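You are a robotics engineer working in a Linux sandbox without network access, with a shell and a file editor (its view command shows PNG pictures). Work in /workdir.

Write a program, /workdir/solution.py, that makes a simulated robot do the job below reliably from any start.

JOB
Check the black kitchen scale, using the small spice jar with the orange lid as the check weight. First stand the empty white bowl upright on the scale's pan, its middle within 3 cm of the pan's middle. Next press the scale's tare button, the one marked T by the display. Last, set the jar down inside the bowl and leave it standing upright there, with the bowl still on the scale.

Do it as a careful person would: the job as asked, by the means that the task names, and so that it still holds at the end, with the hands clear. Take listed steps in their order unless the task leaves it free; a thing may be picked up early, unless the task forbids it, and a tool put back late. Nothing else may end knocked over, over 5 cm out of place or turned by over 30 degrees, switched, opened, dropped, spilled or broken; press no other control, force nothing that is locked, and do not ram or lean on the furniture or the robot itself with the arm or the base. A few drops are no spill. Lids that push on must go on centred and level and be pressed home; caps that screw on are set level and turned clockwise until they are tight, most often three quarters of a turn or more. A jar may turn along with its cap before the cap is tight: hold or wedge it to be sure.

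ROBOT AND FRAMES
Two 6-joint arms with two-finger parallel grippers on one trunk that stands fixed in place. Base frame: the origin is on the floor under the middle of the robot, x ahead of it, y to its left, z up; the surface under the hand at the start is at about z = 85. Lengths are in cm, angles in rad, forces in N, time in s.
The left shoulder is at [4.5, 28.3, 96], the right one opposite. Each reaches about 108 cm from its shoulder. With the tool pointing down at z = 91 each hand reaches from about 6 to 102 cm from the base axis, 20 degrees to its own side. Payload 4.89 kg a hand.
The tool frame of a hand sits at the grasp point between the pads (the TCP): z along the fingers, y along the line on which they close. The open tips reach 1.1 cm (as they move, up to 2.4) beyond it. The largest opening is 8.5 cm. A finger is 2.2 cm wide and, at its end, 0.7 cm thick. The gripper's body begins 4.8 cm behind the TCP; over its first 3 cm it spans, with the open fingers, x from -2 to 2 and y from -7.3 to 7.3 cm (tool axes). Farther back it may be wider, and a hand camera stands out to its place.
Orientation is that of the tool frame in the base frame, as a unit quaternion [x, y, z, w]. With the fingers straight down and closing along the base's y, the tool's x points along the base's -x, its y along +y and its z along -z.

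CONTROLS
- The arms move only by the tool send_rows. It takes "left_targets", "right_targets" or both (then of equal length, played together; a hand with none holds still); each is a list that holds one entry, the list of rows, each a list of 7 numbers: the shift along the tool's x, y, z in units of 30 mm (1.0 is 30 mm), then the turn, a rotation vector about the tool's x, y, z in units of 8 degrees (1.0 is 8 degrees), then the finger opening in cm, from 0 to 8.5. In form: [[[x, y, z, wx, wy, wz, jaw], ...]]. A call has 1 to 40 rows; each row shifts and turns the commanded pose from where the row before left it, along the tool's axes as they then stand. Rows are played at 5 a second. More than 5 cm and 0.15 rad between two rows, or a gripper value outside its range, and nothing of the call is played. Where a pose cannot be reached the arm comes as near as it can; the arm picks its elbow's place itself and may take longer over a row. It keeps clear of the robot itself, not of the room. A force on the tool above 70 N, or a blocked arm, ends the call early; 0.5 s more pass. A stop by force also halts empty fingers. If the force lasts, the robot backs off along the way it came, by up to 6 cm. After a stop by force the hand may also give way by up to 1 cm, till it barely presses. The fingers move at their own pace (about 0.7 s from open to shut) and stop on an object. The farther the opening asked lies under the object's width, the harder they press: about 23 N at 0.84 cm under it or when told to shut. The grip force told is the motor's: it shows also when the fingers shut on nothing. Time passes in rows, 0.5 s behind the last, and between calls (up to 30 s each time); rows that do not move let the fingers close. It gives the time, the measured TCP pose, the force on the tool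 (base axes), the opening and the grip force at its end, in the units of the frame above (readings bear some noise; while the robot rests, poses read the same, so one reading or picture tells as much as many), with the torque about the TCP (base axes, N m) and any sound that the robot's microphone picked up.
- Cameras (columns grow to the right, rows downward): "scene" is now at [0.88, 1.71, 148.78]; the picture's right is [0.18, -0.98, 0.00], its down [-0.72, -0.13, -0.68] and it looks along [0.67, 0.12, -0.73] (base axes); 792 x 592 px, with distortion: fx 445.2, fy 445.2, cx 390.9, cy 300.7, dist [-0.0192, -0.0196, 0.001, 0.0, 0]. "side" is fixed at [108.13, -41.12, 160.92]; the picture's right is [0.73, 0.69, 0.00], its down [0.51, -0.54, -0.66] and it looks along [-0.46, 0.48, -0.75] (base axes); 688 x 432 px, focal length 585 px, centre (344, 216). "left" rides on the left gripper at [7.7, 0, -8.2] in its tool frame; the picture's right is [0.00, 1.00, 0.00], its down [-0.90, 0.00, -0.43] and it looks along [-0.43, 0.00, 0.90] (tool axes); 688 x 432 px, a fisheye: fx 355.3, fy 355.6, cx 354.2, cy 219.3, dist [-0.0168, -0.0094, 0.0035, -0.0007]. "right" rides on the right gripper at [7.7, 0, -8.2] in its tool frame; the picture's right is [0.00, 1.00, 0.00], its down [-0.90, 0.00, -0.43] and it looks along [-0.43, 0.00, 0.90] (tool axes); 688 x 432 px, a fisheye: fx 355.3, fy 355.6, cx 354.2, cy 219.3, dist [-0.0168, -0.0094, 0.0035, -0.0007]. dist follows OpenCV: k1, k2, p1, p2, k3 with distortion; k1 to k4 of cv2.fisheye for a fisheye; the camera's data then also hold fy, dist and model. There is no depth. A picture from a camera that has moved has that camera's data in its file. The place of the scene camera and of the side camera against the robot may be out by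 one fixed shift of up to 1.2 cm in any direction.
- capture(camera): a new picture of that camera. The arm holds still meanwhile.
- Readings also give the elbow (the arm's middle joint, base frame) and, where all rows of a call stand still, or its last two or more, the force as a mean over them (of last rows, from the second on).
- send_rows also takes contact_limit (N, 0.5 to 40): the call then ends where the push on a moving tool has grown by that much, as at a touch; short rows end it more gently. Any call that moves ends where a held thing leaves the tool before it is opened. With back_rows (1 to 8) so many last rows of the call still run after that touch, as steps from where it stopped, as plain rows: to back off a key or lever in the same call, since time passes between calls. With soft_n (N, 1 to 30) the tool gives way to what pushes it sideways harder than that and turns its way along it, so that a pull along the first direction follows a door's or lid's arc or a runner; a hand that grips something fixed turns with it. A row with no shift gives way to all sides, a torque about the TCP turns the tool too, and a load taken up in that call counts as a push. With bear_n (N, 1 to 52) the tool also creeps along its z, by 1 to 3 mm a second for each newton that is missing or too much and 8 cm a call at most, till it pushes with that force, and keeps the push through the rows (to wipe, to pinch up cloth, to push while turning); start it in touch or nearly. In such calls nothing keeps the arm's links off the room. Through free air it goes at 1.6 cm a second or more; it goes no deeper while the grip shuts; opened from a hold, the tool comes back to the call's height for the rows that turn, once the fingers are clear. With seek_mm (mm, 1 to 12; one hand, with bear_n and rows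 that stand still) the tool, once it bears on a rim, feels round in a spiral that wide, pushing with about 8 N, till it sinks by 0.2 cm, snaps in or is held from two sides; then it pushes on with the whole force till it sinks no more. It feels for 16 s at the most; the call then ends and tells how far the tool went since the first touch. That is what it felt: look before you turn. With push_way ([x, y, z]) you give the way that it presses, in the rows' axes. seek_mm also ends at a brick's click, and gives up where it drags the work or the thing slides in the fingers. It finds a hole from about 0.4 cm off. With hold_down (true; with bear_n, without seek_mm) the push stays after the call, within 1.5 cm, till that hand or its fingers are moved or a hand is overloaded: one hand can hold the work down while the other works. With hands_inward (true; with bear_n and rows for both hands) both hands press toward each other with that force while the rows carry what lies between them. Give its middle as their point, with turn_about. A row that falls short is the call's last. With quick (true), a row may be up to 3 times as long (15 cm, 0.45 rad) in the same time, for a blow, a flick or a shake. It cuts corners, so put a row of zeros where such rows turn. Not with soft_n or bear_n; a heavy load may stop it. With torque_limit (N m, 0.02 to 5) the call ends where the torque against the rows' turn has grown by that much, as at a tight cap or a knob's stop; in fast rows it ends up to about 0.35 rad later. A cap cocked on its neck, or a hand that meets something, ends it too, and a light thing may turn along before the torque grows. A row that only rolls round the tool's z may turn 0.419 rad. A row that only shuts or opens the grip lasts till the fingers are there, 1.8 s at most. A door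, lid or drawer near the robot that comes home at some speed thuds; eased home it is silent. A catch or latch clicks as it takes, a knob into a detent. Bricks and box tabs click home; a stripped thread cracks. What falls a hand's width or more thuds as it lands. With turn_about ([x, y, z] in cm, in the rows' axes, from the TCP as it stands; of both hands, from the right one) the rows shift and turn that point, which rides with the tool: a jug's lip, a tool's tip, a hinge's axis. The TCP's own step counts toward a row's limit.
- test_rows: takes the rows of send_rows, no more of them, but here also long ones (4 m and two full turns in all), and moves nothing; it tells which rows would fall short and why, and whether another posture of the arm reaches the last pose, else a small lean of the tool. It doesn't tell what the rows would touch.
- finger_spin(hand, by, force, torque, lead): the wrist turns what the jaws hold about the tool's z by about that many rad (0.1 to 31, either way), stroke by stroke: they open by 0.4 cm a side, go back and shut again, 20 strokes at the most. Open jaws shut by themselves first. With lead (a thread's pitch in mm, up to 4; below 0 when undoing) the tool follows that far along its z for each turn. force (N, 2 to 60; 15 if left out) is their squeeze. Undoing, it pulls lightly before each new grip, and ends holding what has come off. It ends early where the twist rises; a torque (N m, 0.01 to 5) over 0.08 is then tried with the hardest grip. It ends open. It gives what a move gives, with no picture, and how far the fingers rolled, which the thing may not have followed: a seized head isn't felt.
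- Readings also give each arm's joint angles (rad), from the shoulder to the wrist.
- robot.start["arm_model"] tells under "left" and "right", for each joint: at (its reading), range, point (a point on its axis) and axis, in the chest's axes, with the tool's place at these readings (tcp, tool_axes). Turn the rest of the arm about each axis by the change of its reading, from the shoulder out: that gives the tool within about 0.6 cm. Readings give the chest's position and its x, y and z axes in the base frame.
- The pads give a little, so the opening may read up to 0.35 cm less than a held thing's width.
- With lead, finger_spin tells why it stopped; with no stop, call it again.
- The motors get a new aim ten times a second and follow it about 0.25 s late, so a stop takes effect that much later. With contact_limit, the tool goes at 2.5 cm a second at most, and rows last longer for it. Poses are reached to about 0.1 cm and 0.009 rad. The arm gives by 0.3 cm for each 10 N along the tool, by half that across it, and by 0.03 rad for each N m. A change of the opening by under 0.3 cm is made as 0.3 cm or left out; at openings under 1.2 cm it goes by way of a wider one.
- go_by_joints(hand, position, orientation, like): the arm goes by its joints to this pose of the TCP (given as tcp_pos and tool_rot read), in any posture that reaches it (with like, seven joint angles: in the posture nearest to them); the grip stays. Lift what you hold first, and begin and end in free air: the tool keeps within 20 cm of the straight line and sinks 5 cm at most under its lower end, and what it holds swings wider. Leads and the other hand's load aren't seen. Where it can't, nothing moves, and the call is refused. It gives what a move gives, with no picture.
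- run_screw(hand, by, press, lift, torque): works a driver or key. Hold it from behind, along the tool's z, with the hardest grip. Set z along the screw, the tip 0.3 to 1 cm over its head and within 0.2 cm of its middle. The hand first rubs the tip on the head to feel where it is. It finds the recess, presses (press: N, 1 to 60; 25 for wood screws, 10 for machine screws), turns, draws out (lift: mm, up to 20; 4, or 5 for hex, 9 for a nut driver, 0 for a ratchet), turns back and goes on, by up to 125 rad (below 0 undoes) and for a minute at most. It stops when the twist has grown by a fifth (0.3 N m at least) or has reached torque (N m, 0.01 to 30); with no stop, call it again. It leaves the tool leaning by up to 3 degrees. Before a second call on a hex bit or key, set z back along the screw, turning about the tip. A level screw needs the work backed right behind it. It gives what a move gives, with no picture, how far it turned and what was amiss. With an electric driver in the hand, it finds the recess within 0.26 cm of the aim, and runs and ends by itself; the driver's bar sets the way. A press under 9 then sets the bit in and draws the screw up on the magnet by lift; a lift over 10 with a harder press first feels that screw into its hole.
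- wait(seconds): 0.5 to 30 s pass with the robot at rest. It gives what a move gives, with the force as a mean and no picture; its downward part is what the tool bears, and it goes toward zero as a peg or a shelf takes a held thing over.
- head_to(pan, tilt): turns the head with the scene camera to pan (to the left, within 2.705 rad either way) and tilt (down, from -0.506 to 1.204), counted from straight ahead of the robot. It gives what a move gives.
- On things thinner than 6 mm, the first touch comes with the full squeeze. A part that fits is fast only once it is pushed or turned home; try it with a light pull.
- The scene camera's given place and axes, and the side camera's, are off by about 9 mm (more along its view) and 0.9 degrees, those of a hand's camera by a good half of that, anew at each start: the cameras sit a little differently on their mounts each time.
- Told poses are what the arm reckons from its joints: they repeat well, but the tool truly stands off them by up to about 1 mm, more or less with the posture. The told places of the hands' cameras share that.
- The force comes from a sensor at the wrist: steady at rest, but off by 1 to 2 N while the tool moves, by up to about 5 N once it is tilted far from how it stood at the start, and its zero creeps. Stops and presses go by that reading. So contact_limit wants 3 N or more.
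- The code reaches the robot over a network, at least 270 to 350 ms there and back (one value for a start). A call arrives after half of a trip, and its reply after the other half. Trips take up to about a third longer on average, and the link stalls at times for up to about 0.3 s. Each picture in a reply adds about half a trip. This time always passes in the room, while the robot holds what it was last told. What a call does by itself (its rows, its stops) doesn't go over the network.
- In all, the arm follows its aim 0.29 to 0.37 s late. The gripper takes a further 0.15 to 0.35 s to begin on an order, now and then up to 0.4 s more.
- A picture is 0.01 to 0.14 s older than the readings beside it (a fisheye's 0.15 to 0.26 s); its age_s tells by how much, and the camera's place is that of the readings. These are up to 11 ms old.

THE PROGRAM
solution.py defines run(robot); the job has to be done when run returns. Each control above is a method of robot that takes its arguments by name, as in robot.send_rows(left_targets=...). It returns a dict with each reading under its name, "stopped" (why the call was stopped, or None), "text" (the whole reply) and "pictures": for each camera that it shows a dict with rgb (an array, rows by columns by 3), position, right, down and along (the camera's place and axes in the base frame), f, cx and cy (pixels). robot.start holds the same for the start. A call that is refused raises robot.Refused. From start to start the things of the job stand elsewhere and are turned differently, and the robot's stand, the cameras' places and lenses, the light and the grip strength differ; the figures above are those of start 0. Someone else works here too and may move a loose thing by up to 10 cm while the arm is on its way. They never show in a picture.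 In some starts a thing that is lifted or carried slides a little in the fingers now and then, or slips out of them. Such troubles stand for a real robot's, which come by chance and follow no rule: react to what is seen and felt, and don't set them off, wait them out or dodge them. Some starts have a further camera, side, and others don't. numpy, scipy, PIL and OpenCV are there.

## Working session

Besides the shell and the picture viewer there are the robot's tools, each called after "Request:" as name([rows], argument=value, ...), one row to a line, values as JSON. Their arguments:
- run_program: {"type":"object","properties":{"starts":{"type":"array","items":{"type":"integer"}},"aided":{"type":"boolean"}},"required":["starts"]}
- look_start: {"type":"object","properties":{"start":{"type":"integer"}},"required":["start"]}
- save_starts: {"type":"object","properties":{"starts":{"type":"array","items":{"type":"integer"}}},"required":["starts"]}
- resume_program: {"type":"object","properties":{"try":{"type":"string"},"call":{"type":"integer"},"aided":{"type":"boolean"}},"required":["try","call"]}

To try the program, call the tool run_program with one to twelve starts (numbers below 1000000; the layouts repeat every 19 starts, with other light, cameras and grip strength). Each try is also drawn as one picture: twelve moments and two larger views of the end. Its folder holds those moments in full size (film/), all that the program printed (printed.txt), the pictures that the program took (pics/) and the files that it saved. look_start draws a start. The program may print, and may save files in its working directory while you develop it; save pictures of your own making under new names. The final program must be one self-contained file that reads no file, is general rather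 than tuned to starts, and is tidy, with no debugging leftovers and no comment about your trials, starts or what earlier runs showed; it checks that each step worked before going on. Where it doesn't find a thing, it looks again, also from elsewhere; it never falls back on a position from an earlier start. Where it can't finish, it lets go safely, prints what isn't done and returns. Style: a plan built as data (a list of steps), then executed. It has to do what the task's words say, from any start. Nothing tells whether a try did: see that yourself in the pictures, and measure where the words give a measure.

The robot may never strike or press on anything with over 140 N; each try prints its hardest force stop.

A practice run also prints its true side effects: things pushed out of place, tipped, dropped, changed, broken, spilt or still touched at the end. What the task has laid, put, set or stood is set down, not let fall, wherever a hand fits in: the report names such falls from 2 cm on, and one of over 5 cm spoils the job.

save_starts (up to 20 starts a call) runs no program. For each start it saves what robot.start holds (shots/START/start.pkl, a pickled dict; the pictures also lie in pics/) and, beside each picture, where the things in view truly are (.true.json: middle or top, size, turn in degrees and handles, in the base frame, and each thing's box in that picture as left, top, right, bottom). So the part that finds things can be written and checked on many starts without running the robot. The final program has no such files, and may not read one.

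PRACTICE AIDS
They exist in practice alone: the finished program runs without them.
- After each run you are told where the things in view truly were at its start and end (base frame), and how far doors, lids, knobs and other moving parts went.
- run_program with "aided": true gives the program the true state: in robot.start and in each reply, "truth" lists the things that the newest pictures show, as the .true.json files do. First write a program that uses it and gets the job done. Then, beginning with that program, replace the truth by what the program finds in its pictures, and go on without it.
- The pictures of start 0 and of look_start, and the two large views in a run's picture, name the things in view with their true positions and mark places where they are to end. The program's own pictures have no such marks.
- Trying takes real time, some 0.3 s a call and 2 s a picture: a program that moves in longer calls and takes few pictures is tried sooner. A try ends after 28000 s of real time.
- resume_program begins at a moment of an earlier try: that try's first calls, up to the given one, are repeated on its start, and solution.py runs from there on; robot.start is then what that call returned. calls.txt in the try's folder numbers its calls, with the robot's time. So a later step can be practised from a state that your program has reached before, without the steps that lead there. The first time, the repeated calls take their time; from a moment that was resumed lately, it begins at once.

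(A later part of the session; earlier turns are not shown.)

Request:
run_program(starts=[12,13,15,16,17,18,19,20,21,22,23,24], aided=true)

```text
start 12: the program ran to its end; ended at 326 s after 152 calls; force stops 0; side effects: none; picture: runs/007_start12/film.png
truly, at the start (base frame, cm): cereal bowl middle [72.3, 39.4, 88.4], turned -2.0 degrees; kitchen scale pan top [53.0, 62.6, 86.8], turned 0.0 degrees; kitchen scale tare button middle [58.5, 52.2, 86.9], slid to -0.0 (shut 0.0, open 0.2); spice jar middle [44.6, 44.2, 90.0], turned -153.0 degrees; cereal bowl top [72.3, 39.4, 85.8], turned -2.0 degrees; lid middle [44.6, 44.2, 94.4], turned -153.0 degrees; apple middle [33.0, 70.8, 88.3], turned -90.0 degrees; kitchen scale middle [53.0, 60.8, 85.9], turned 0.0 degrees
truly, at the end (base frame, cm): cereal bowl middle [52.9, 62.8, 90.2], turned -3.0 degrees; kitchen scale pan top [53.0, 62.6, 86.8], turned 0.0 degrees; kitchen scale tare button middle [58.5, 52.2, 86.9], slid to -0.0 (shut 0.0, open 0.2); spice jar middle [44.6, 44.1, 90.0], turned -153.0 degrees; cereal bowl top [52.9, 62.8, 87.6], turned -3.0 degrees; lid middle [44.6, 44.1, 94.4], turned -153.0 degrees; kitchen scale middle [53.0, 60.8, 85.9], turned 0.0 degrees; apple middle [33.0, 70.8, 88.3], turned -90.0 degrees
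truly, parts that move: kitchen scale tare button slides from 0 (shut) to 2 (open) mm: -0 at the start, -0 to 1.6 on the way, -0 at the end; top drawer slides from 0 (shut) to 475 (open) mm: 0 at the start, 0 to 0 on the way, 0 at the end
stand the jar in the bowl: the fingers did not close on the jar
stand the jar in the bowl: the fingers did not close on the jar
stand the jar in the bowl: the fingers did not close on the jar
stand the jar in the bowl: the fingers did not close on the jar
stand the jar in the bowl: the fingers did not close on the jar
stand the jar in the bowl: the fingers did not close on the jar
stand the jar in the bowl: the fingers did not close on the jar
stand the jar in the bowl: the fingers did not close on the jar
Not done: stand the jar in the bowl; take the hands away

start 13: the program ran to its end; ended at 323 s after 159 calls; force stops 0; side effects: none; picture: runs/007_start13/film.png
truly, at the start (base frame, cm): cereal bowl middle [93.0, -3.7, 88.4], turned -20.0 degrees; kitchen scale pan top [76.5, 8.6, 86.8], turned -45.0 degrees; kitchen scale tare button middle [73.0, -2.6, 86.9], slid to -0.0 (shut 0.0, open 0.2); spice jar middle [58.1, -9.5, 90.0], turned 177.0 degrees; lid middle [58.1, -9.5, 94.4], turned 177.0 degrees; apple middle [68.2, 28.6, 88.3], turned -135.0 degrees; kitchen scale middle [75.2, 7.4, 85.9], turned -45.0 degrees
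truly, at the end (base frame, cm): cereal bowl middle [76.8, 9.1, 90.2], turned -20.0 degrees; kitchen scale pan top [76.5, 8.6, 86.8], turned -45.0 degrees; kitchen scale tare button middle [73.0, -2.6, 86.9], slid to -0.0 (shut 0.0, open 0.2); spice jar middle [57.9, -9.8, 90.0], turned 177.0 degrees; cereal bowl top [76.8, 9.1, 87.6], turned -20.0 degrees; lid middle [57.9, -9.8, 94.4], turned 177.0 degrees; kitchen scale middle [75.2, 7.4, 85.9], turned -45.0 degrees; apple middle [68.2, 28.6, 88.3], turned -135.0 degrees
truly, parts that move: kitchen scale tare button slides from 0 (shut) to 2 (open) mm: -0 at the start, -0 to 1.6 on the way, -0 at the end; top drawer slides from 0 (shut) to 475 (open) mm: 0 at the start, 0 to 0 on the way, 0 at the end
stand the jar in the bowl: the fingers did not close on the jar
stand the jar in the bowl: the fingers did not close on the jar
stand the jar in the bowl: the fingers did not close on the jar
stand the jar in the bowl: the fingers did not close on the jar
stand the jar in the bowl: the fingers did not close on the jar
stand the jar in the bowl: the fingers did not close on the jar
stand the jar in the bowl: the fingers did not close on the jar
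stand the jar in the bowl: the fingers did not close on the jar
Not done: stand the jar in the bowl; take the hands away

start 15: the program ran to its end; ended at 299 s after 148 calls; force stops 0; side effects: none; picture: runs/007_start15/film.png
truly, at the start (base frame, cm): cereal bowl middle [78.4, -19.0, 88.4], turned -135.0 degrees; kitchen scale pan top [72.6, 0.6, 86.8], turned -45.0 degrees; kitchen scale tare button middle [69.2, -10.6, 86.9], slid to -0.0 (shut 0.0, open 0.2); spice jar middle [53.9, 10.0, 90.0], turned 145.0 degrees; cereal bowl top [78.4, -19.0, 85.8], turned -135.0 degrees; lid middle [53.9, 10.0, 94.4], turned 145.0 degrees; apple middle [64.3, 20.6, 88.3], turned -135.0 degrees; kitchen scale middle [71.3, -0.6, 85.9], turned -45.0 degrees
truly, at the end (base frame, cm): cereal bowl middle [72.6, 0.9, 90.2], turned -134.0 degrees; kitchen scale pan top [72.6, 0.6, 86.8], turned -45.0 degrees; kitchen scale tare button middle [69.2, -10.6, 86.9], slid to -0.0 (shut 0.0, open 0.2); spice jar middle [53.8, 9.9, 90.0], turned 145.0 degrees; cereal bowl top [72.6, 0.9, 87.6], turned -134.0 degrees; lid middle [53.8, 9.9, 94.4], turned 145.0 degrees; apple middle [64.3, 20.6, 88.3], turned -135.0 degrees; kitchen scale middle [71.3, -0.6, 85.9], turned -45.0 degrees
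truly, parts that move: kitchen scale tare button slides from 0 (shut) to 2 (open) mm: -0 at the start, -0 to 1.7 on the way, -0 at the end; top drawer slides from 0 (shut) to 475 (open) mm: 0 at the start, 0 to 0 on the way, 0 at the end; second drawer slides from 0 (shut) to 475 (open) mm: 0 at the start, 0 to 0 on the way, 0 at the end
stand the jar in the bowl: the fingers did not close on the jar
stand the jar in the bowl: the fingers did not close on the jar
stand the jar in the bowl: the fingers did not close on the jar
stand the jar in the bowl: the fingers did not close on the jar
stand the jar in the bowl: the fingers did not close on the jar
stand the jar in the bowl: the fingers did not close on the jar
stand the jar in the bowl: the fingers did not close on the jar
stand the jar in the bowl: the fingers did not close on the jar
Not done: stand the jar in the bowl; take the hands away

start 16: the program ran to its end; ended at 301 s after 148 calls; force stops 0; side effects: none; picture: runs/007_start16/film.png
truly, at the start (base frame, cm): cereal bowl middle [73.5, 54.5, 88.4], turned 0.0 degrees; kitchen scale pan top [53.0, 55.8, 86.8], turned 0.0 degrees; kitchen scale tare button middle [58.5, 45.4, 86.9], slid to -0.0 (shut 0.0, open 0.2); spice jar middle [34.1, 47.3, 90.0], turned -163.0 degrees; cereal bowl top [73.5, 54.5, 85.8], turned 0.0 degrees; lid middle [34.1, 47.3, 94.4], turned -163.0 degrees; kitchen scale middle [53.0, 54.0, 85.9], turned 0.0 degrees; apple middle [33.0, 64.0, 88.3], turned -90.0 degrees
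truly, at the end (base frame, cm): cereal bowl middle [53.0, 56.1, 90.2], turned -1.0 degrees; kitchen scale pan top [53.0, 55.8, 86.8], turned 0.0 degrees; kitchen scale tare button middle [58.5, 45.4, 86.9], slid to -0.0 (shut 0.0, open 0.2); spice jar middle [34.3, 47.0, 90.0], turned -163.0 degrees; cereal bowl top [53.0, 56.1, 87.6], turned -1.0 degrees; lid middle [34.3, 47.0, 94.4], turned -163.0 degrees; apple middle [33.0, 64.0, 88.3], turned -90.0 degrees; kitchen scale middle [53.0, 54.0, 85.9], turned 0.0 degrees
truly, parts that move: kitchen scale tare button slides from 0 (shut) to 2 (open) mm: -0 at the start, -0 to 1.6 on the way, -0 at the end; top drawer slides from 0 (shut) to 475 (open) mm: 0 at the start, 0 to 0 on the way, 0 at the end
stand the jar in the bowl: the fingers did not close on the jar
stand the jar in the bowl: the fingers did not close on the jar
stand the jar in the bowl: the fingers did not close on the jar
stand the jar in the bowl: the fingers did not close on the jar
stand the jar in the bowl: the fingers did not close on the jar
stand the jar in the bowl: the fingers did not close on the jar
stand the jar in the bowl: the fingers did not close on the jar
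stand the jar in the bowl: the fingers did not close on the jar
Not done: stand the jar in the bowl; take the hands away

start 17: the program ran to its end; ended at 309 s after 148 calls; force stops 0; side effects: none; picture: runs/007_start17/film.png
truly, at the start (base frame, cm): cereal bowl middle [65.1, -4.9, 88.4], turned 46.0 degrees; kitchen scale pan top [82.5, 14.6, 86.8], turned -45.0 degrees; kitchen scale tare button middle [79.1, 3.4, 86.9], slid to -0.0 (shut 0.0, open 0.2); spice jar middle [53.5, 1.1, 90.0], turned -166.0 degrees; cereal bowl top [65.1, -4.9, 85.8], turned 46.0 degrees; lid middle [53.5, 1.1, 94.4], turned -166.0 degrees; apple middle [74.2, 34.6, 88.3], turned -135.0 degrees; kitchen scale middle [81.2, 13.4, 85.9], turned -45.0 degrees
truly, at the end (base frame, cm): cereal bowl middle [82.8, 15.0, 90.2], turned 46.0 degrees; kitchen scale pan top [82.5, 14.6, 86.8], turned -45.0 degrees; kitchen scale tare button middle [79.1, 3.4, 86.9], slid to -0.0 (shut 0.0, open 0.2); spice jar middle [53.5, 1.1, 90.0], turned -166.0 degrees; cereal bowl top [82.8, 15.0, 87.6], turned 46.0 degrees; lid middle [53.5, 1.1, 94.4], turned -166.0 degrees; kitchen scale middle [81.2, 13.4, 85.9], turned -45.0 degrees; apple middle [74.2, 34.6, 88.3], turned -135.0 degrees
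truly, parts that move: kitchen scale tare button slides from 0 (shut) to 2 (open) mm: -0 at the start, -0 to 1.3 on the way, -0 at the end
stand the jar in the bowl: the fingers did not close on the jar
stand the jar in the bowl: the fingers did not close on the jar
stand the jar in the bowl: the fingers did not close on the jar
stand the jar in the bowl: the fingers did not close on the jar
stand the jar in the bowl: the fingers did not close on the jar
stand the jar in the bowl: the fingers did not close on the jar
stand the jar in the bowl: the fingers did not close on the jar
stand the jar in the bowl: the fingers did not close on the jar
Not done: stand the jar in the bowl; take the hands away

start 18: the program ran to its end; ended at 372 s after 173 calls; force stops 0; side effects: none; picture: runs/007_start18/film.png
truly, at the start (base frame, cm): cereal bowl middle [84.1, -9.2, 88.4], turned -135.0 degrees; kitchen scale pan top [78.3, 10.5, 86.8], turned -45.0 degrees; kitchen scale tare button middle [74.9, -0.8, 86.9], slid to -0.0 (shut 0.0, open 0.2); spice jar middle [66.0, -4.1, 90.0], turned 151.0 degrees; cereal bowl top [84.1, -9.2, 85.8], turned -135.0 degrees; lid middle [66.0, -4.1, 94.4], turned 151.0 degrees; apple middle [70.0, 30.4, 88.3], turned -135.0 degrees; kitchen scale middle [77.1, 9.2, 85.9], turned -45.0 degrees
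truly, at the end (base frame, cm): cereal bowl middle [78.5, 10.9, 90.2], turned -134.0 degrees; kitchen scale pan top [78.3, 10.5, 86.8], turned -45.0 degrees; kitchen scale tare button middle [74.9, -0.8, 86.9], slid to -0.0 (shut 0.0, open 0.2); spice jar middle [66.1, -3.5, 90.0], turned 151.0 degrees; cereal bowl top [78.5, 10.9, 87.6], turned -134.0 degrees; lid middle [66.1, -3.5, 94.4], turned 151.0 degrees; kitchen scale middle [77.1, 9.2, 85.9], turned -45.0 degrees; apple middle [70.0, 30.4, 88.3], turned -135.0 degrees
truly, parts that move: kitchen scale tare button slides from 0 (shut) to 2 (open) mm: -0 at the start, -0 to 1.3 on the way, -0 at the end; top drawer slides from 0 (shut) to 475 (open) mm: 0 at the start, 0 to 0 on the way, 0 at the end
stand the bowl on the pan: the bowl has been moved
stand the jar in the bowl: the fingers did not close on the jar
stand the jar in the bowl: the fingers did not close on the jar
stand the jar in the bowl: the fingers did not close on the jar
stand the jar in the bowl: the fingers did not close on the jar
stand the jar in the bowl: the fingers did not close on the jar
stand the jar in the bowl: the fingers did not close on the jar
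stand the jar in the bowl: the fingers did not close on the jar
stand the jar in the bowl: the fingers did not close on the jar
Not done: stand the jar in the bowl; take the hands away

start 19: the program ran to its end; ended at 351 s after 161 calls; force stops 0; side effects: none; picture: runs/007_start19/film.png
truly, at the start (base frame, cm): cereal bowl middle [93.1, -0.2, 88.4], turned -50.0 degrees; kitchen scale pan top [79.3, 11.4, 86.8], turned -45.0 degrees; kitchen scale tare button middle [75.8, 0.2, 86.9], slid to -0.0 (shut 0.0, open 0.2); spice jar middle [49.5, 0.9, 90.0], turned -110.0 degrees; cereal bowl top [93.1, -0.2, 85.8], turned -50.0 degrees; lid middle [49.5, 0.9, 94.4], turned -110.0 degrees; apple middle [70.9, 31.3, 88.3], turned -135.0 degrees; side plate middle [91.9, -49.5, 92.0], turned -135.0 degrees; kitchen scale middle [78.0, 10.1, 85.9], turned -45.0 degrees
truly, at the end (base frame, cm): cereal bowl middle [79.4, 11.6, 90.2], turned -50.0 degrees; kitchen scale pan top [79.3, 11.4, 86.8], turned -45.0 degrees; kitchen scale tare button middle [75.8, 0.2, 86.9], slid to -0.0 (shut 0.0, open 0.2); spice jar middle [49.5, 1.3, 90.0], turned -111.0 degrees; cereal bowl top [79.4, 11.6, 87.6], turned -50.0 degrees; lid middle [49.5, 1.3, 94.4], turned -111.0 degrees; kitchen scale middle [78.0, 10.1, 85.9], turned -45.0 degrees; apple middle [70.9, 31.3, 88.3], turned -135.0 degrees
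truly, parts that move: kitchen scale tare button slides from 0 (shut) to 2 (open) mm: -0 at the start, -0 to 1 on the way, -0 at the end; top drawer slides from 0 (shut) to 475 (open) mm: 0 at the start, 0 to 0 on the way, 0 at the end
stand the jar in the bowl: the fingers did not close on the jar
stand the jar in the bowl: the fingers did not close on the jar
stand the jar in the bowl: the fingers did not close on the jar
stand the jar in the bowl: the fingers did not close on the jar
stand the jar in the bowl: the fingers did not close on the jar
stand the jar in the bowl: the fingers did not close on the jar
stand the jar in the bowl: the fingers did not close on the jar
stand the jar in the bowl: the fingers did not close on the jar
Not done: stand the jar in the bowl; take the hands away

start 20: the program ran to its end; ended at 337 s after 160 calls; force stops 0; side effects: none; picture: runs/007_start20/film.png
truly, at the start (base frame, cm): cereal bowl middle [73.5, -10.9, 88.4], turned 128.0 degrees; kitchen scale pan top [84.2, 16.4, 86.8], turned -45.0 degrees; kitchen scale tare button middle [80.8, 5.1, 86.9], slid to -0.0 (shut 0.0, open 0.2); spice jar middle [56.0, 15.9, 90.0], turned 138.0 degrees; cereal bowl top [73.5, -10.9, 85.8], turned 128.0 degrees; lid middle [56.0, 15.9, 94.4], turned 138.0 degrees; apple middle [75.9, 36.3, 88.3], turned -135.0 degrees; kitchen scale middle [82.9, 15.1, 85.9], turned -45.0 degrees
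truly, at the end (base frame, cm): cereal bowl middle [85.0, 16.7, 90.2], turned 125.0 degrees; kitchen scale pan top [84.2, 16.4, 86.8], turned -45.0 degrees; kitchen scale tare button middle [80.8, 5.1, 86.9], slid to -0.0 (shut 0.0, open 0.2); spice jar middle [55.9, 15.6, 90.0], turned 138.0 degrees; cereal bowl top [85.0, 16.7, 87.6], turned 125.0 degrees; lid middle [55.9, 15.6, 94.4], turned 138.0 degrees; kitchen scale middle [82.9, 15.1, 85.9], turned -45.0 degrees; apple middle [75.9, 36.3, 88.3], turned -135.0 degrees
truly, parts that move: kitchen scale tare button slides from 0 (shut) to 2 (open) mm: -0 at the start, -0 to 1.7 on the way, -0 at the end
stand the bowl on the pan: the bowl has been moved
stand the jar in the bowl: the fingers did not close on the jar
stand the jar in the bowl: the fingers did not close on the jar
stand the jar in the bowl: the fingers did not close on the jar
stand the jar in the bowl: the fingers did not close on the jar
stand the jar in the bowl: the fingers did not close on the jar
stand the jar in the bowl: the fingers did not close on the jar
stand the jar in the bowl: the fingers did not close on the jar
stand the jar in the bowl: the fingers did not close on the jar
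Not done: stand the jar in the bowl; take the hands away

start 21: the program ran to its end; ended at 325 s after 158 calls; force stops 0; side effects: none; picture: runs/007_start21/film.png
truly, at the start (base frame, cm): cereal bowl middle [72.6, 47.0, 88.4], turned 98.0 degrees; kitchen scale pan top [53.0, 48.3, 86.8], turned 0.0 degrees; kitchen scale tare button middle [58.5, 37.9, 86.9], slid to -0.0 (shut 0.0, open 0.2); spice jar middle [34.0, 42.1, 90.0], turned -96.0 degrees; cereal bowl top [72.6, 47.0, 85.8], turned 98.0 degrees; lid middle [34.0, 42.1, 94.4], turned -96.0 degrees; apple middle [33.0, 56.5, 88.3], turned -90.0 degrees; kitchen scale middle [53.0, 46.5, 85.9], turned 0.0 degrees
truly, at the end (base frame, cm): cereal bowl middle [53.1, 48.9, 90.2], turned 99.0 degrees; kitchen scale pan top [53.0, 48.3, 86.8], turned 0.0 degrees; kitchen scale tare button middle [58.5, 37.9, 86.9], slid to -0.0 (shut 0.0, open 0.2); spice jar middle [34.0, 41.8, 90.0], turned -96.0 degrees; cereal bowl top [53.1, 48.9, 87.6], turned 99.0 degrees; lid middle [34.0, 41.8, 94.4], turned -96.0 degrees; apple middle [33.0, 56.5, 88.3], turned -90.0 degrees; kitchen scale middle [53.0, 46.5, 85.9], turned 0.0 degrees
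truly, parts that move: kitchen scale tare button slides from 0 (shut) to 2 (open) mm: -0 at the start, -0 to 1.3 on the way, -0 at the end; top drawer slides from 0 (shut) to 475 (open) mm: 0 at the start, 0 to 0 on the way, 0 at the end
stand the bowl on the pan: the bowl has been moved
stand the jar in the bowl: the fingers did not close on the jar
stand the jar in the bowl: the fingers did not close on the jar
stand the jar in the bowl: the fingers did not close on the jar
stand the jar in the bowl: the fingers did not close on the jar
stand the jar in the bowl: the fingers did not close on the jar
stand the jar in the bowl: the fingers did not close on the jar
stand the jar in the bowl: the fingers did not close on the jar
stand the jar in the bowl: the fingers did not close on the jar
Not done: stand the jar in the bowl; take the hands away

start 22: the program ran to its end; ended at 331 s after 161 calls; force stops 0; side effects: none; picture: runs/007_start22/film.png
truly, at the start (base frame, cm): cereal bowl middle [69.9, -10.0, 88.4], turned -143.0 degrees; kitchen scale pan top [80.5, 12.6, 86.8], turned -45.0 degrees; kitchen scale tare button middle [77.0, 1.3, 86.9], slid to -0.0 (shut 0.0, open 0.2); spice jar middle [57.5, 24.8, 90.0], turned 148.0 degrees; cereal bowl top [69.9, -10.0, 85.8], turned -143.0 degrees; lid middle [57.5, 24.8, 94.4], turned 148.0 degrees; apple middle [72.1, 32.5, 88.3], turned -135.0 degrees; kitchen scale middle [79.2, 11.3, 85.9], turned -45.0 degrees
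truly, at the end (base frame, cm): cereal bowl middle [80.2, 13.0, 90.2], turned -142.0 degrees; kitchen scale pan top [80.5, 12.6, 86.8], turned -45.0 degrees; kitchen scale tare button middle [77.0, 1.3, 86.9], slid to -0.0 (shut 0.0, open 0.2); spice jar middle [57.5, 25.2, 90.0], turned 148.0 degrees; cereal bowl top [80.2, 13.0, 87.6], turned -142.0 degrees; lid middle [57.5, 25.2, 94.4], turned 148.0 degrees; apple middle [72.1, 32.5, 88.3], turned -135.0 degrees; kitchen scale middle [79.2, 11.3, 85.9], turned -45.0 degrees
truly, parts that move: kitchen scale tare button slides from 0 (shut) to 2 (open) mm: -0 at the start, -0 to 1.4 on the way, -0 at the end
stand the jar in the bowl: the fingers did not close on the jar
stand the jar in the bowl: the fingers did not close on the jar
stand the jar in the bowl: the fingers did not close on the jar
stand the jar in the bowl: the fingers did not close on the jar
stand the jar in the bowl: the fingers did not close on the jar
stand the jar in the bowl: the fingers did not close on the jar
stand the jar in the bowl: the fingers did not close on the jar
stand the jar in the bowl: the fingers did not close on the jar
Not done: stand the jar in the bowl; take the hands away

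start 23: the program ran to its end; ended at 316 s after 148 calls; force stops 0; side effects: none; picture: runs/007_start23/film.png
truly, at the start (base frame, cm): cereal bowl middle [73.0, -6.9, 88.4], turned -54.0 degrees; kitchen scale pan top [85.8, 18.0, 86.8], turned -45.0 degrees; kitchen scale tare button middle [82.4, 6.7, 86.9], slid to -0.0 (shut 0.0, open 0.2); spice jar middle [72.9, 28.5, 90.0], turned 19.0 degrees; cereal bowl top [73.0, -6.9, 85.8], turned -54.0 degrees; lid middle [72.9, 28.5, 94.4], turned 19.0 degrees; apple middle [77.5, 37.9, 88.3], turned -135.0 degrees; kitchen scale middle [84.6, 16.7, 85.9], turned -45.0 degrees
truly, at the end (base frame, cm): cereal bowl middle [86.2, 18.4, 90.2], turned -53.0 degrees; kitchen scale pan top [85.8, 18.0, 86.8], turned -45.0 degrees; kitchen scale tare button middle [82.4, 6.7, 86.9], slid to -0.0 (shut 0.0, open 0.2); spice jar middle [72.7, 28.7, 90.0], turned 19.0 degrees; cereal bowl top [86.2, 18.4, 87.6], turned -53.0 degrees; lid middle [72.7, 28.7, 94.4], turned 19.0 degrees; apple middle [77.5, 37.9, 88.3], turned -135.0 degrees; kitchen scale middle [84.6, 16.7, 85.9], turned -45.0 degrees
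truly, parts that move: kitchen scale tare button slides from 0 (shut) to 2 (open) mm: -0 at the start, -0 to 1.7 on the way, -0 at the end
stand the jar in the bowl: the fingers did not close on the jar
stand the jar in the bowl: the fingers did not close on the jar
stand the jar in the bowl: the fingers did not close on the jar
stand the jar in the bowl: the fingers did not close on the jar
stand the jar in the bowl: the fingers did not close on the jar
stand the jar in the bowl: the fingers did not close on the jar
stand the jar in the bowl: the fingers did not close on the jar
stand the jar in the bowl: the fingers did not close on the jar
Not done: stand the jar in the bowl; take the hands away

start 24: the program ran to its end; ended at 343 s after 161 calls; force stops 0; side effects: none; picture: runs/007_start24/film.png
truly, at the start (base frame, cm): cereal bowl middle [89.4, -5.9, 88.4], turned -24.0 degrees; kitchen scale pan top [77.5, 9.6, 86.8], turned -45.0 degrees; kitchen scale tare button middle [74.0, -1.6, 86.9], slid to -0.0 (shut 0.0, open 0.2); spice jar middle [58.7, -3.1, 90.0], turned -171.0 degrees; cereal bowl top [89.4, -5.9, 85.8], turned -24.0 degrees; apple middle [69.2, 29.6, 88.3], turned -135.0 degrees; lid middle [58.7, -3.1, 94.4], turned -171.0 degrees; kitchen scale middle [76.2, 8.3, 85.9], turned -45.0 degrees
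truly, at the end (base frame, cm): cereal bowl middle [77.6, 9.9, 90.2], turned -25.0 degrees; kitchen scale pan top [77.5, 9.6, 86.8], turned -45.0 degrees; kitchen scale tare button middle [74.0, -1.6, 86.9], slid to -0.0 (shut 0.0, open 0.2); spice jar middle [58.7, -2.5, 90.0], turned -171.0 degrees; cereal bowl top [77.6, 9.9, 87.6], turned -25.0 degrees; lid middle [58.7, -2.5, 94.4], turned -171.0 degrees; kitchen scale middle [76.2, 8.3, 85.9], turned -45.0 degrees; apple middle [69.2, 29.6, 88.3], turned -135.0 degrees
truly, parts that move: kitchen scale tare button slides from 0 (shut) to 2 (open) mm: -0 at the start, -0 to 1.7 on the way, -0 at the end; top drawer slides from 0 (shut) to 475 (open) mm: 0 at the start, 0 to 0 on the way, 0 at the end
stand the jar in the bowl: the fingers did not close on the jar
stand the jar in the bowl: the fingers did not close on the jar
stand the jar in the bowl: the fingers did not close on the jar
stand the jar in the bowl: the fingers did not close on the jar
stand the jar in the bowl: the fingers did not close on the jar
stand the jar in the bowl: the fingers did not close on the jar
stand the jar in the bowl: the fingers did not close on the jar
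stand the jar in the bowl: the fingers did not close on the jar
Not done: stand the jar in the bowl; take the hands away
```

```bash
cd /workdir; ls; ls dev; ls runs | tail -20; cat runs/007_start17/printed.txt | tail -30; tail -60 runs/007_start17/trace.txt
```

```text
__pycache__
dev
pics
runs
shots
solution.py
start0
a.png
b.png
base.py
cam.py
exp1.py
final.py
m.py
mk.sh
p0_head.py
p1_vision.py
p2_arm.py
p3_job.py
p9_dev.py
rd.py
sheet.py
sheet0.png
sheet1.png
sheet2.png
sheet2.py
sheet3.png
sheet4.png
t.py
t2.py
t3.py
t4.py
t5.py
t6.py
t7.py
t8.py
tp.py
tv.py
tv2.py
v1
vis.py
005_start5
005_start6
005_start7
005_start8
005_start9
006_start10
006_start2
006_start5
007_start12
007_start13
007_start15
007_start16
007_start17
007_start18
007_start19
007_start20
007_start21
007_start22
007_start23
007_start24
stand the jar in the bowl: the fingers did not close on the jar
stand the jar in the bowl: the fingers did not close on the jar
stand the jar in the bowl: the fingers did not close on the jar
stand the jar in the bowl: the fingers did not close on the jar
stand the jar in the bowl: the fingers did not close on the jar
stand the jar in the bowl: the fingers did not close on the jar
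stand the jar in the bowl: the fingers did not close on the jar
stand the jar in the bowl: the fingers did not close on the jar
Not done: stand the jar in the bowl; take the hands away
  #111 cap left c[82.8, 15.0, 90.2]/0 s[53.5, 1.1, 90.0]/0
    spot_jar mid [53.8  1.1 89.9] tilt 0 score 0.97 err 0.36
  #112 t240.2 l n12 cl [53.68, 1.24, 107.68] F [0.8, 0.7, 0.2] op 8.51 0.1  
  #113 cap left c[82.8, 15.0, 90.2]/0 s[53.5, 1.1, 90.0]/0
    fit_jar mid [53.7  1.1 90.1] tilt 0 score 0.86 err 0.19
    plan carry the jar left [53.67  1.09 91.3  -0.26 -0.    0.  ] [82.83 14.91 87.6 ] -0.26 costs [2.3, 999.0]
  #114 t245.1 l n11 cl [53.71, 1.14, 100.39] F [0.7, 0.6, 0.6] op 7.52 0.0  
  #115 cap left c[82.8, 15.0, 90.2]/0 s[53.5, 1.1, 90.0]/0
    spot_jar mid [53.7  1.1 90.1] tilt 0 score 0.96 err 0.19
  #116 t248.6 l n10 cl4.0 [53.76, 1.13, 95.8] F [0.9, 0.4, 0.0] op 7.52 0.0  
  #117 cap left c[82.8, 15.0, 90.2]/0 s[53.5, 1.1, 90.0]/0
    spot_jar mid [53.7  1.1 90.2] tilt 0 score 0.96 err 0.21
  #118 t252.1 l n10 cl4.0 [53.67, 1.12, 91.26] F [0.8, 0.5, 0.3] op 7.52 0.0  
  #119 cap left c[82.8, 15.0, 90.2]/0 s[53.5, 1.1, 90.0]/0
    spot_jar mid [53.7  1.1 90.1] tilt 0 score 0.97 err 0.21
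  #120 t254.8 l n3 cl [53.66, 1.12, 91.27] F [0.8, 0.8, 0.6] op 4.83 35.9  
stand the jar in the bowl: the fingers did not close on the jar
  #121 t256.8 l n3 cl [53.66, 1.12, 91.27] F [1.0, 0.8, 0.2] op 7.56 0.0  
  #122 t259.0 l n6 cl [53.64, 1.13, 98.28] F [1.2, 0.4, -0.2] op 7.56 0.1  
  #123 t261.2 l n6 cl [53.44, 1.11, 107.94] F [1.2, 0.9, 0.0] op 8.51 0.1  
  #124 cap left c[82.8, 15.0, 90.2]/0 s[53.5, 1.1, 90.0]/0
    spot_jar mid [53.3  1.1 91. ] tilt 0 score 0.96 err 0.90
  #125 t265.2 l n12 cl [53.26, 1.27, 108.81] F [1.0, 0.7, 0.1] op 8.51 0.0  
  #126 cap left c[82.8, 15.0, 90.2]/0 s[53.5, 1.1, 90.0]/0
    fit_jar mid [53.6  1.1 90.1] tilt 0 score 0.86 err 0.14
    plan carry the jar left [53.64  1.12 91.3  -0.26 -0.    0.  ] [82.83 14.91 87.6 ] -0.26 costs [2.3, 999.0]
  #127 t269.9 l n10 cl [53.57, 1.1, 100.33] F [1.0, 0.7, 0.5] op 7.52 0.1  
  #128 cap left c[82.8, 15.0, 90.2]/0 s[53.5, 1.1, 90.0]/0
    spot_jar mid [53.7  1.1 90.1] tilt 0 score 0.97 err 0.17
  #129 t273.4 l n10 cl4.0 [53.71, 1.19, 95.76] F [0.7, 1.0, 0.3] op 7.52 0.1  
  #130 cap left c[82.8, 15.0, 90.2]/0 s[53.5, 1.1, 90.0]/0
    spot_jar mid [53.6  1.1 90.2] tilt 0 score 0.95 err 0.16
  #131 t276.7 l n9 cl4.0 [53.59, 1.11, 91.24] F [1.4, 0.4, 0.0] op 7.52 0.1  
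  #132 cap left c[82.8, 15.0, 90.2]/0 s[53.5, 1.1, 90.0]/0
    spot_jar mid [53.7  1.2 90.1] tilt 0 score 0.97 err 0.18
  #133 t279.5 l n3 cl [53.57, 1.12, 91.24] F [1.3, 0.5, 0.2] op 4.83 35.5  
stand the jar in the bowl: the fingers did not close on the jar
  #134 t281.7 l n3 cl [53.57, 1.12, 91.25] F [1.6, 0.2, 0.2] op 7.56 0.1  
  #135 t283.8 l n6 cl [53.55, 1.12, 98.28] F [1.2, 1.0, -0.1] op 7.56 0.1  
  #136 t286.0 l n6 cl [53.5, 1.2, 107.93] F [0.5, 0.7, -0.3] op 8.51 0.1  
  #137 cap left c[82.8, 15.0, 90.2]/0 s[53.5, 1.1, 90.0]/0
    spot_jar mid [53.7  1.1 89.9] tilt 0 score 0.96 err 0.33
  #138 t290.1 l n12 cl [53.68, 1.25, 107.68] F [0.7, 0.7, 0.0] op 8.51 0.1  
  #139 cap left c[82.8, 15.0, 90.2]/0 s[53.5, 1.1, 90.0]/0
    fit_jar mid [53.7  1.1 90. ] tilt 0 score 0.86 err 0.24
    plan carry the jar left [53.68  1.12 91.3  -0.26 -0.    0.  ] [82.83 14.91 87.6 ] -0.26 costs [2.3, 999.0]
  #140 t295.3 l n11 cl [53.64, 1.16, 100.26] F [0.7, 0.7, -0.1] op 7.52 0.0  
  #141 cap left c[82.8, 15.0, 90.2]/0 s[53.5, 1.1, 90.0]/0
    spot_jar mid [53.7  1.1 90.1] tilt 0 score 0.97 err 0.19
  #142 t298.6 l n9 cl4.0 [53.69, 1.2, 95.76] F [0.5, 0.5, 0.1] op 7.52 0.1  
  #143 cap left c[82.8, 15.0, 90.2]/0 s[53.5, 1.1, 90.0]/0
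    spot_jar mid [53.7  1.1 90.2] tilt 0 score 0.95 err 0.22
  #144 t302.0 l n9 cl4.0 [53.77, 1.1, 91.27] F [0.6, 0.9, 0.5] op 7.52 0.1  
  #145 cap left c[82.8, 15.0, 90.2]/0 s[53.5, 1.1, 90.0]/0
    spot_jar mid [53.7  1.2 90.1] tilt 0 score 0.98 err 0.17
  #146 t304.7 l n3 cl [53.77, 1.09, 91.26] F [0.7, 0.7, 0.6] op 4.83 36.3  
stand the jar in the bowl: the fingers did not close on the jar
  #147 t307.0 l n3 cl [53.77, 1.09, 91.26] F [0.7, 0.9, 0.5] op 7.56 0.1  
  #148 t309.1 l n6 cl [53.77, 1.11, 98.29] F [1.0, 0.8, 0.2] op 7.56 0.0  
Not done: stand the jar in the bowl; take the hands away
```

```bash
cd /workdir/dev; cat p0_head.py p2_arm.py
```

```text
"""Check the kitchen scale: bowl onto the pan, press tare, spice jar into the bowl.

Lengths are in cm, angles in rad, forces in N; places are in the robot's base frame.
"""
from collections import Counter, namedtuple
from functools import cached_property

import cv2
import numpy as np
from scipy.optimize import least_squares
from scipy.spatial.distance import cdist
from scipy.spatial.transform import Rotation

# ---------------------------------------------------------------- the things

TOP_Z = 85.0
UP = np.array([0.0, 0.0, 1.0])

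# The scale, in its own frame: x along the display, y from the display towards the back.
SCALE_HALF, SCALE_CORNER, SCALE_BEVEL = (8.5, 11.0), 1.9, 0.35
PAN, BUTTON, DISPLAY, DISPLAY_HALF = (0.0, 1.8), (5.5, -8.6), (0.0, -8.6), (3.05, 1.24)
PAN_Z = TOP_Z + 1.8
BUTTON_Z = PAN_Z + 0.3

# Round things. mark is the height of the part that is looked for: the bowl's lip, the jar's lid.
# profile runs over the surface as (radius, height).
Shape = namedtuple("Shape", "name radius height mark profile")
BOWL = Shape("bowl", 7.4, 6.8, 6.8, ((0, 0.8), (3.5, 0.8), (3.5, 0), (4.7, 1.7), (6.1, 3.6), (7.3, 6.7)))
JAR = Shape("jar", 2.15, 10.3, 9.4, ((0, 0), (2.15, 0), (2.15, 10.3), (0, 10.3)))
FRUIT = Shape("fruit", 3.9, 6.8, 3.4, ((2.0, 0), (3.9, 2.5), (3.9, 5.0), (2.3, 6.8), (0, 6.8)))
LIP_RADIUS, BOWL_FLOOR, BOWL_WALL_LEAN = 7.28, 0.8, 0.32
LID_PROFILE = ((1.95, -0.9), (1.95, 0.65), (1.75, 0.9))

Found = namedtuple("Found", "pose score")
NOTHING = Found(None, 0.0)


def unit(vectors):
    return vectors / np.linalg.norm(vectors, axis=-1, keepdims=True)


def heading(angle):
    return np.stack([np.cos(angle), np.sin(angle)], -1)


def around(count):
    return np.linspace(-np.pi, np.pi, count, endpoint=False)


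def bearing(vector):
    return float(np.arctan2(vector[1], vector[0]))


def wrap(angle):
    return (angle + np.pi) % (2 * np.pi) - np.pi


def spin(axis, angle):
    cross = np.array([[0, -axis[2], axis[1]], [axis[2], 0, -axis[0]], [-axis[1], axis[0], 0]])
    return np.eye(3) + np.sin(angle) * cross + (1 - np.cos(angle)) * cross @ cross


def tipping(axis):
    """The shortest turn that takes the vertical to an axis."""
    return spin(at_height(heading(bearing(axis) + np.pi / 2), 0.0), np.arccos(np.clip(axis[2], -1, 1)))


def turned(points, angle):
    c, s = np.cos(angle), np.sin(angle)
    return np.asarray(points, float) @ np.array([[c, s], [-s, c]])


def at_height(points, z):
    points = np.asarray(points, float)[..., :2]
    return np.concatenate([points, np.broadcast_to(z, points.shape[:-1])[..., None]], -1)


def distance(a, b):
    """The distance between two places, seen from above."""
    return float(np.hypot(a[0] - b[0], a[1] - b[1]))


def revolved(profile):
    return np.vstack([at_height(radius * heading(around(36)), height) for radius, height in profile])


def on_scale(scale, points):
    """Points of the scale's frame in the base frame; scale is (x, y, yaw)."""
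    return turned(points, scale[2]) + scale[:2]


def off_scale(scale, places):
    """How far places lie outside the scale's edge; below zero on it."""
    return np.max(np.abs(turned(places[..., :2] - scale[:2], -scale[2])) - SCALE_HALF, -1)


class Body:
    """A round thing: its shape, the middle of its underside and the direction of its axis."""

    def __init__(self, shape, foot, axis=UP):
        self.shape, self.foot, self.axis = shape, foot, axis
        self.mark = foot + shape.mark * axis
        self.middle = foot + shape.height / 2 * axis
        self.tilt = float(np.arccos(np.clip(axis[2], -1, 1)))

    @classmethod
    def marked(cls, shape, mark, axis=UP):
        return cls(shape, mark - shape.mark * axis, axis)

    def shifted(self, by):
        return Body(self.shape, self.foot + by, self.axis)

    def moved(self, turn, about, to):
        """The body turned about a point, and then shifted so that this point comes to another."""
        return Body(self.shape, to + turn @ (self.foot - about), turn @ self.axis)

    @cached_property
    def frame(self):
        return tipping(self.axis)

    @cached_property
    def surface(self):
        corners = np.array(self.shape.profile, float)
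        profile = [np.linspace(a, b, int(np.linalg.norm(b - a)) + 2) for a, b in zip(corners, corners[1:])]
        return self.foot + revolved(np.vstack(profile)) @ self.frame.T


# ---------------------------------------------------------------- moving

class Trouble(Exception):
    """Something did not go as planned; the step may be tried again."""


class Pose(namedtuple("Pose", "position yaw pitch lean", defaults=(0.0, 0.0))):
    """A hand that points down. Its camera faces the bearing yaw; pitch swings the fingers that
    way, lean swings them along the line on which they close."""

    @classmethod
    def of(cls, position, axes):
        yaw, pitch, lean = Rotation.from_matrix(axes * [-1.0, 1.0, -1.0]).as_euler("ZYX")
        return cls(position, yaw, -pitch, lean)

    @property
    def axes(self):
        return Rotation.from_euler("ZYX", [self.yaw, -self.pitch, self.lean]).as_matrix() * [-1.0, 1.0, -1.0]

    def moved(self, turn, about, to):
        return Pose.of(to + turn @ (self.position - about), turn @ self.axes)

    def shifted(self, by):
        return self._replace(position=self.position + by)

    def backed(self, by):
        return self.shifted(-by * self.axes[:, 2])

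    def at_least(self, z):
        return self.shifted(UP * max(0.0, z - self.position[2]))

    def towards(self, other, share):
        return Pose(*(a + (b - a) * share for a, b in zip(self, other)))


def hand_spheres(opening):
    """The hand as spheres (x, y, z, radius) in the tool frame."""
    spheres = [(0, 0, -9.0, 4.2), (0, 0, -14, 4.5), (0, 0, -20, 4.5), (7.7, 0, -8.2, 2.8), (-5, 0, -11, 2.8)]
    for side in (-1, 1):
        spheres += [(0, side * (opening / 2 + 0.2), 1.2, 1.1), (0, side * (opening / 2 + 0.7), -1.3, 1.4),
                    (0, side * (opening / 3 + 2.4), -4, 1.8), (0, side * (opening / 8 + 4.2), -6.8, 2.1)]
    return np.array(spheres, float)


class Arm:
    """One arm: its kinematics, its motions and its camera."""

    def __init__(self, robot, hand):
        self.robot, self.hand, self.reading = robot, hand, robot.start
        model = robot.start["arm_model"][hand]
        chest, chest_axes = np.array(robot.start["chest position"]), np.array(robot.start["chest axes"])
        real = np.any(model["axis"], axis=1)
        self.zero, self.range = np.array(model["at"])[real], np.array(model["range"])[real]
        self.points = chest + np.array(model["point"])[real] @ chest_axes
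        self.joint_axes = np.array(model["axis"])[real] @ chest_axes
        self.tcp = chest + np.array(model["tcp"]) @ chest_axes
        self.tool_axes = (np.array(model["tool_axes"]) @ chest_axes).T
        self.base = self.points[0]
        self.jaw = min(self.opening, 8.5)
        self.mount, self.calibrated = np.zeros(6), False
        camera, pose = self.view(), self.pose
        self.camera_place = (camera.position - pose.position) @ pose.axes
        self.camera_axes = pose.axes.T @ camera.axes

    @property
    def opening(self):
        return self.reading[self.hand + "_opening"]

    @property
    def pose(self):
        axes = Rotation.from_quat(self.reading[self.hand + "_tool_rot"]).as_matrix()
        return self.unwound(Pose.of(np.array(self.reading[self.hand + "_tcp_pos"], float), axes))

    @property
    def gripping(self):
        return self.opening > 0.25 and self.reading[self.hand + "_grasp_force"] > 6.0

    def heard(self, sound):
        return any(line.startswith("heard") and sound in line for line in self.reading["text"].splitlines())

    def facing(self, place):
        """The yaw at which the wrist is in the middle of its range with the hand at a place."""
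        side_offset = (self.tcp - self.base) @ self.joint_axes[1]
        return bearing(place[:2] - self.base[:2]) - np.arcsin(
            np.clip(side_offset / max(distance(place, self.base), 1.0), -1, 1))

    def unwound(self, pose):
        middle = self.facing(pose.position)
        return pose._replace(yaw=middle + wrap(pose.yaw - middle))

    def forward(self, joints):
        turn, shift, points, axes = np.eye(3), np.zeros(3), [], []
        for point, axis, angle in zip(self.points, self.joint_axes, joints - self.zero):
            points.append(turn @ point + shift)
            axes.append(turn @ axis)
            turn = turn @ spin(axis, angle)
            shift = points[-1] - turn @ point
        return turn @ self.tcp + shift, turn @ self.tool_axes, np.array(points), np.array(axes)

    def solve(self, pose):
        """Joint angles for a pose and the links as spheres, or None where it is out of reach."""
        joints, goal = self.zero.copy(), pose.axes
        swing = self.facing(pose.position) - self.facing(self.tcp)
        joints[0] += swing * self.joint_axes[0, 2]
        joints[5] = wrap(pose.yaw - self.facing(pose.position)) * self.joint_axes[5, 2]
        for _ in range(14):
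            tcp, tool, points, axes = self.forward(joints)
            error = np.append(pose.position - tcp, 30 * Rotation.from_matrix(goal @ tool.T).as_rotvec())
            if np.linalg.norm(error) < 0.05:
                break
            jacobian = np.vstack([np.cross(axes, tcp - points).T, 30 * axes.T])
            step = np.linalg.solve(jacobian.T @ jacobian + np.eye(6), jacobian.T @ error)
            joints += step / max(1.0, np.abs(step).max() / 0.5)
        else:
            return None
        if np.any(joints < self.range[:, 0] + 0.15) or np.any(joints > self.range[:, 1] - 0.15):
            return None
        links = [(*points[2], 7.5), (*(points[2] + points[3]) / 2, 5.0), (*points[3], 7.0), (*points[4], 6.5)]
        return joints, np.array(links)

    def rows(self, poses, step):
        rows, last = [], self.pose
        for goal in map(self.unwound, poses):
            angle = np.abs(np.subtract(goal[1:], last[1:])).sum()
            length = np.linalg.norm(goal.position - last.position)
            count = max(1, int(np.ceil(max(length / step, angle / min(0.12, 0.05 * step + 0.02)))))
            way = [last.towards(goal, i / count) for i in range(count + 1)]
            for a, b in zip(way, way[1:]):
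                turn = Rotation.from_matrix(a.axes.T @ b.axes).as_rotvec(degrees=True)
                rows.append([*((b.position - a.position) @ a.axes / 3.0), *(turn / 8.0), self.jaw])
            last = goal
        return np.array(rows).tolist()

    def send(self, rows, **options):
        """Plays rows; gives the reason why they were stopped, or None."""
        for first in range(0, len(rows), 40):
            self.reading = self.robot.send_rows(**{self.hand + "_targets": [rows[first:first + 40]]}, **options)
            if self.reading["stopped"]:
                return self.reading["stopped"]
        return None

    def move(self, *poses, step=3.0):
        """Goes through poses in straight lines, by step cm a row."""
        stopped = self.send(self.rows(poses, step))
        if stopped:
            raise Trouble(stopped)
        if np.linalg.norm(self.pose.position - poses[-1].position) > 0.8:
            raise Trouble(f"the {self.hand} hand did not get where it was sent")

    def feel(self, *poses, force=4.0, step=0.5):
        """Goes through poses until the push has grown by force; tells whether it was stopped."""
        return bool(self.send(self.rows(poses, step), contact_limit=force))

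    def grip(self, jaw):
        self.jaw = jaw
        self.send([[0.0] * 6 + [jaw]] * 3)

    def travel(self, goal, z):
        """Goes to a pose by a way that stays above height z."""
        here = self.pose
        way = [here.at_least(z), goal.at_least(z), goal]
        self.move(*(b for a, b in zip([here] + way, way) if b is goal or a.position is not b.position))

    def view(self):
        return View(self.robot.capture(camera=self.hand)["pictures"][self.hand], self.mount)

    def viewpoint(self, target, yaw, pitch, span):
        """The pose from which the camera has a target span cm off, a little above the fingers."""
        pose = Pose(np.zeros(3), yaw, pitch)
        sight = self.camera_axes @ [0.0, -np.sin(0.1), np.cos(0.1)]
        return pose.shifted(target - pose.axes @ (self.camera_place + span * sight))
```

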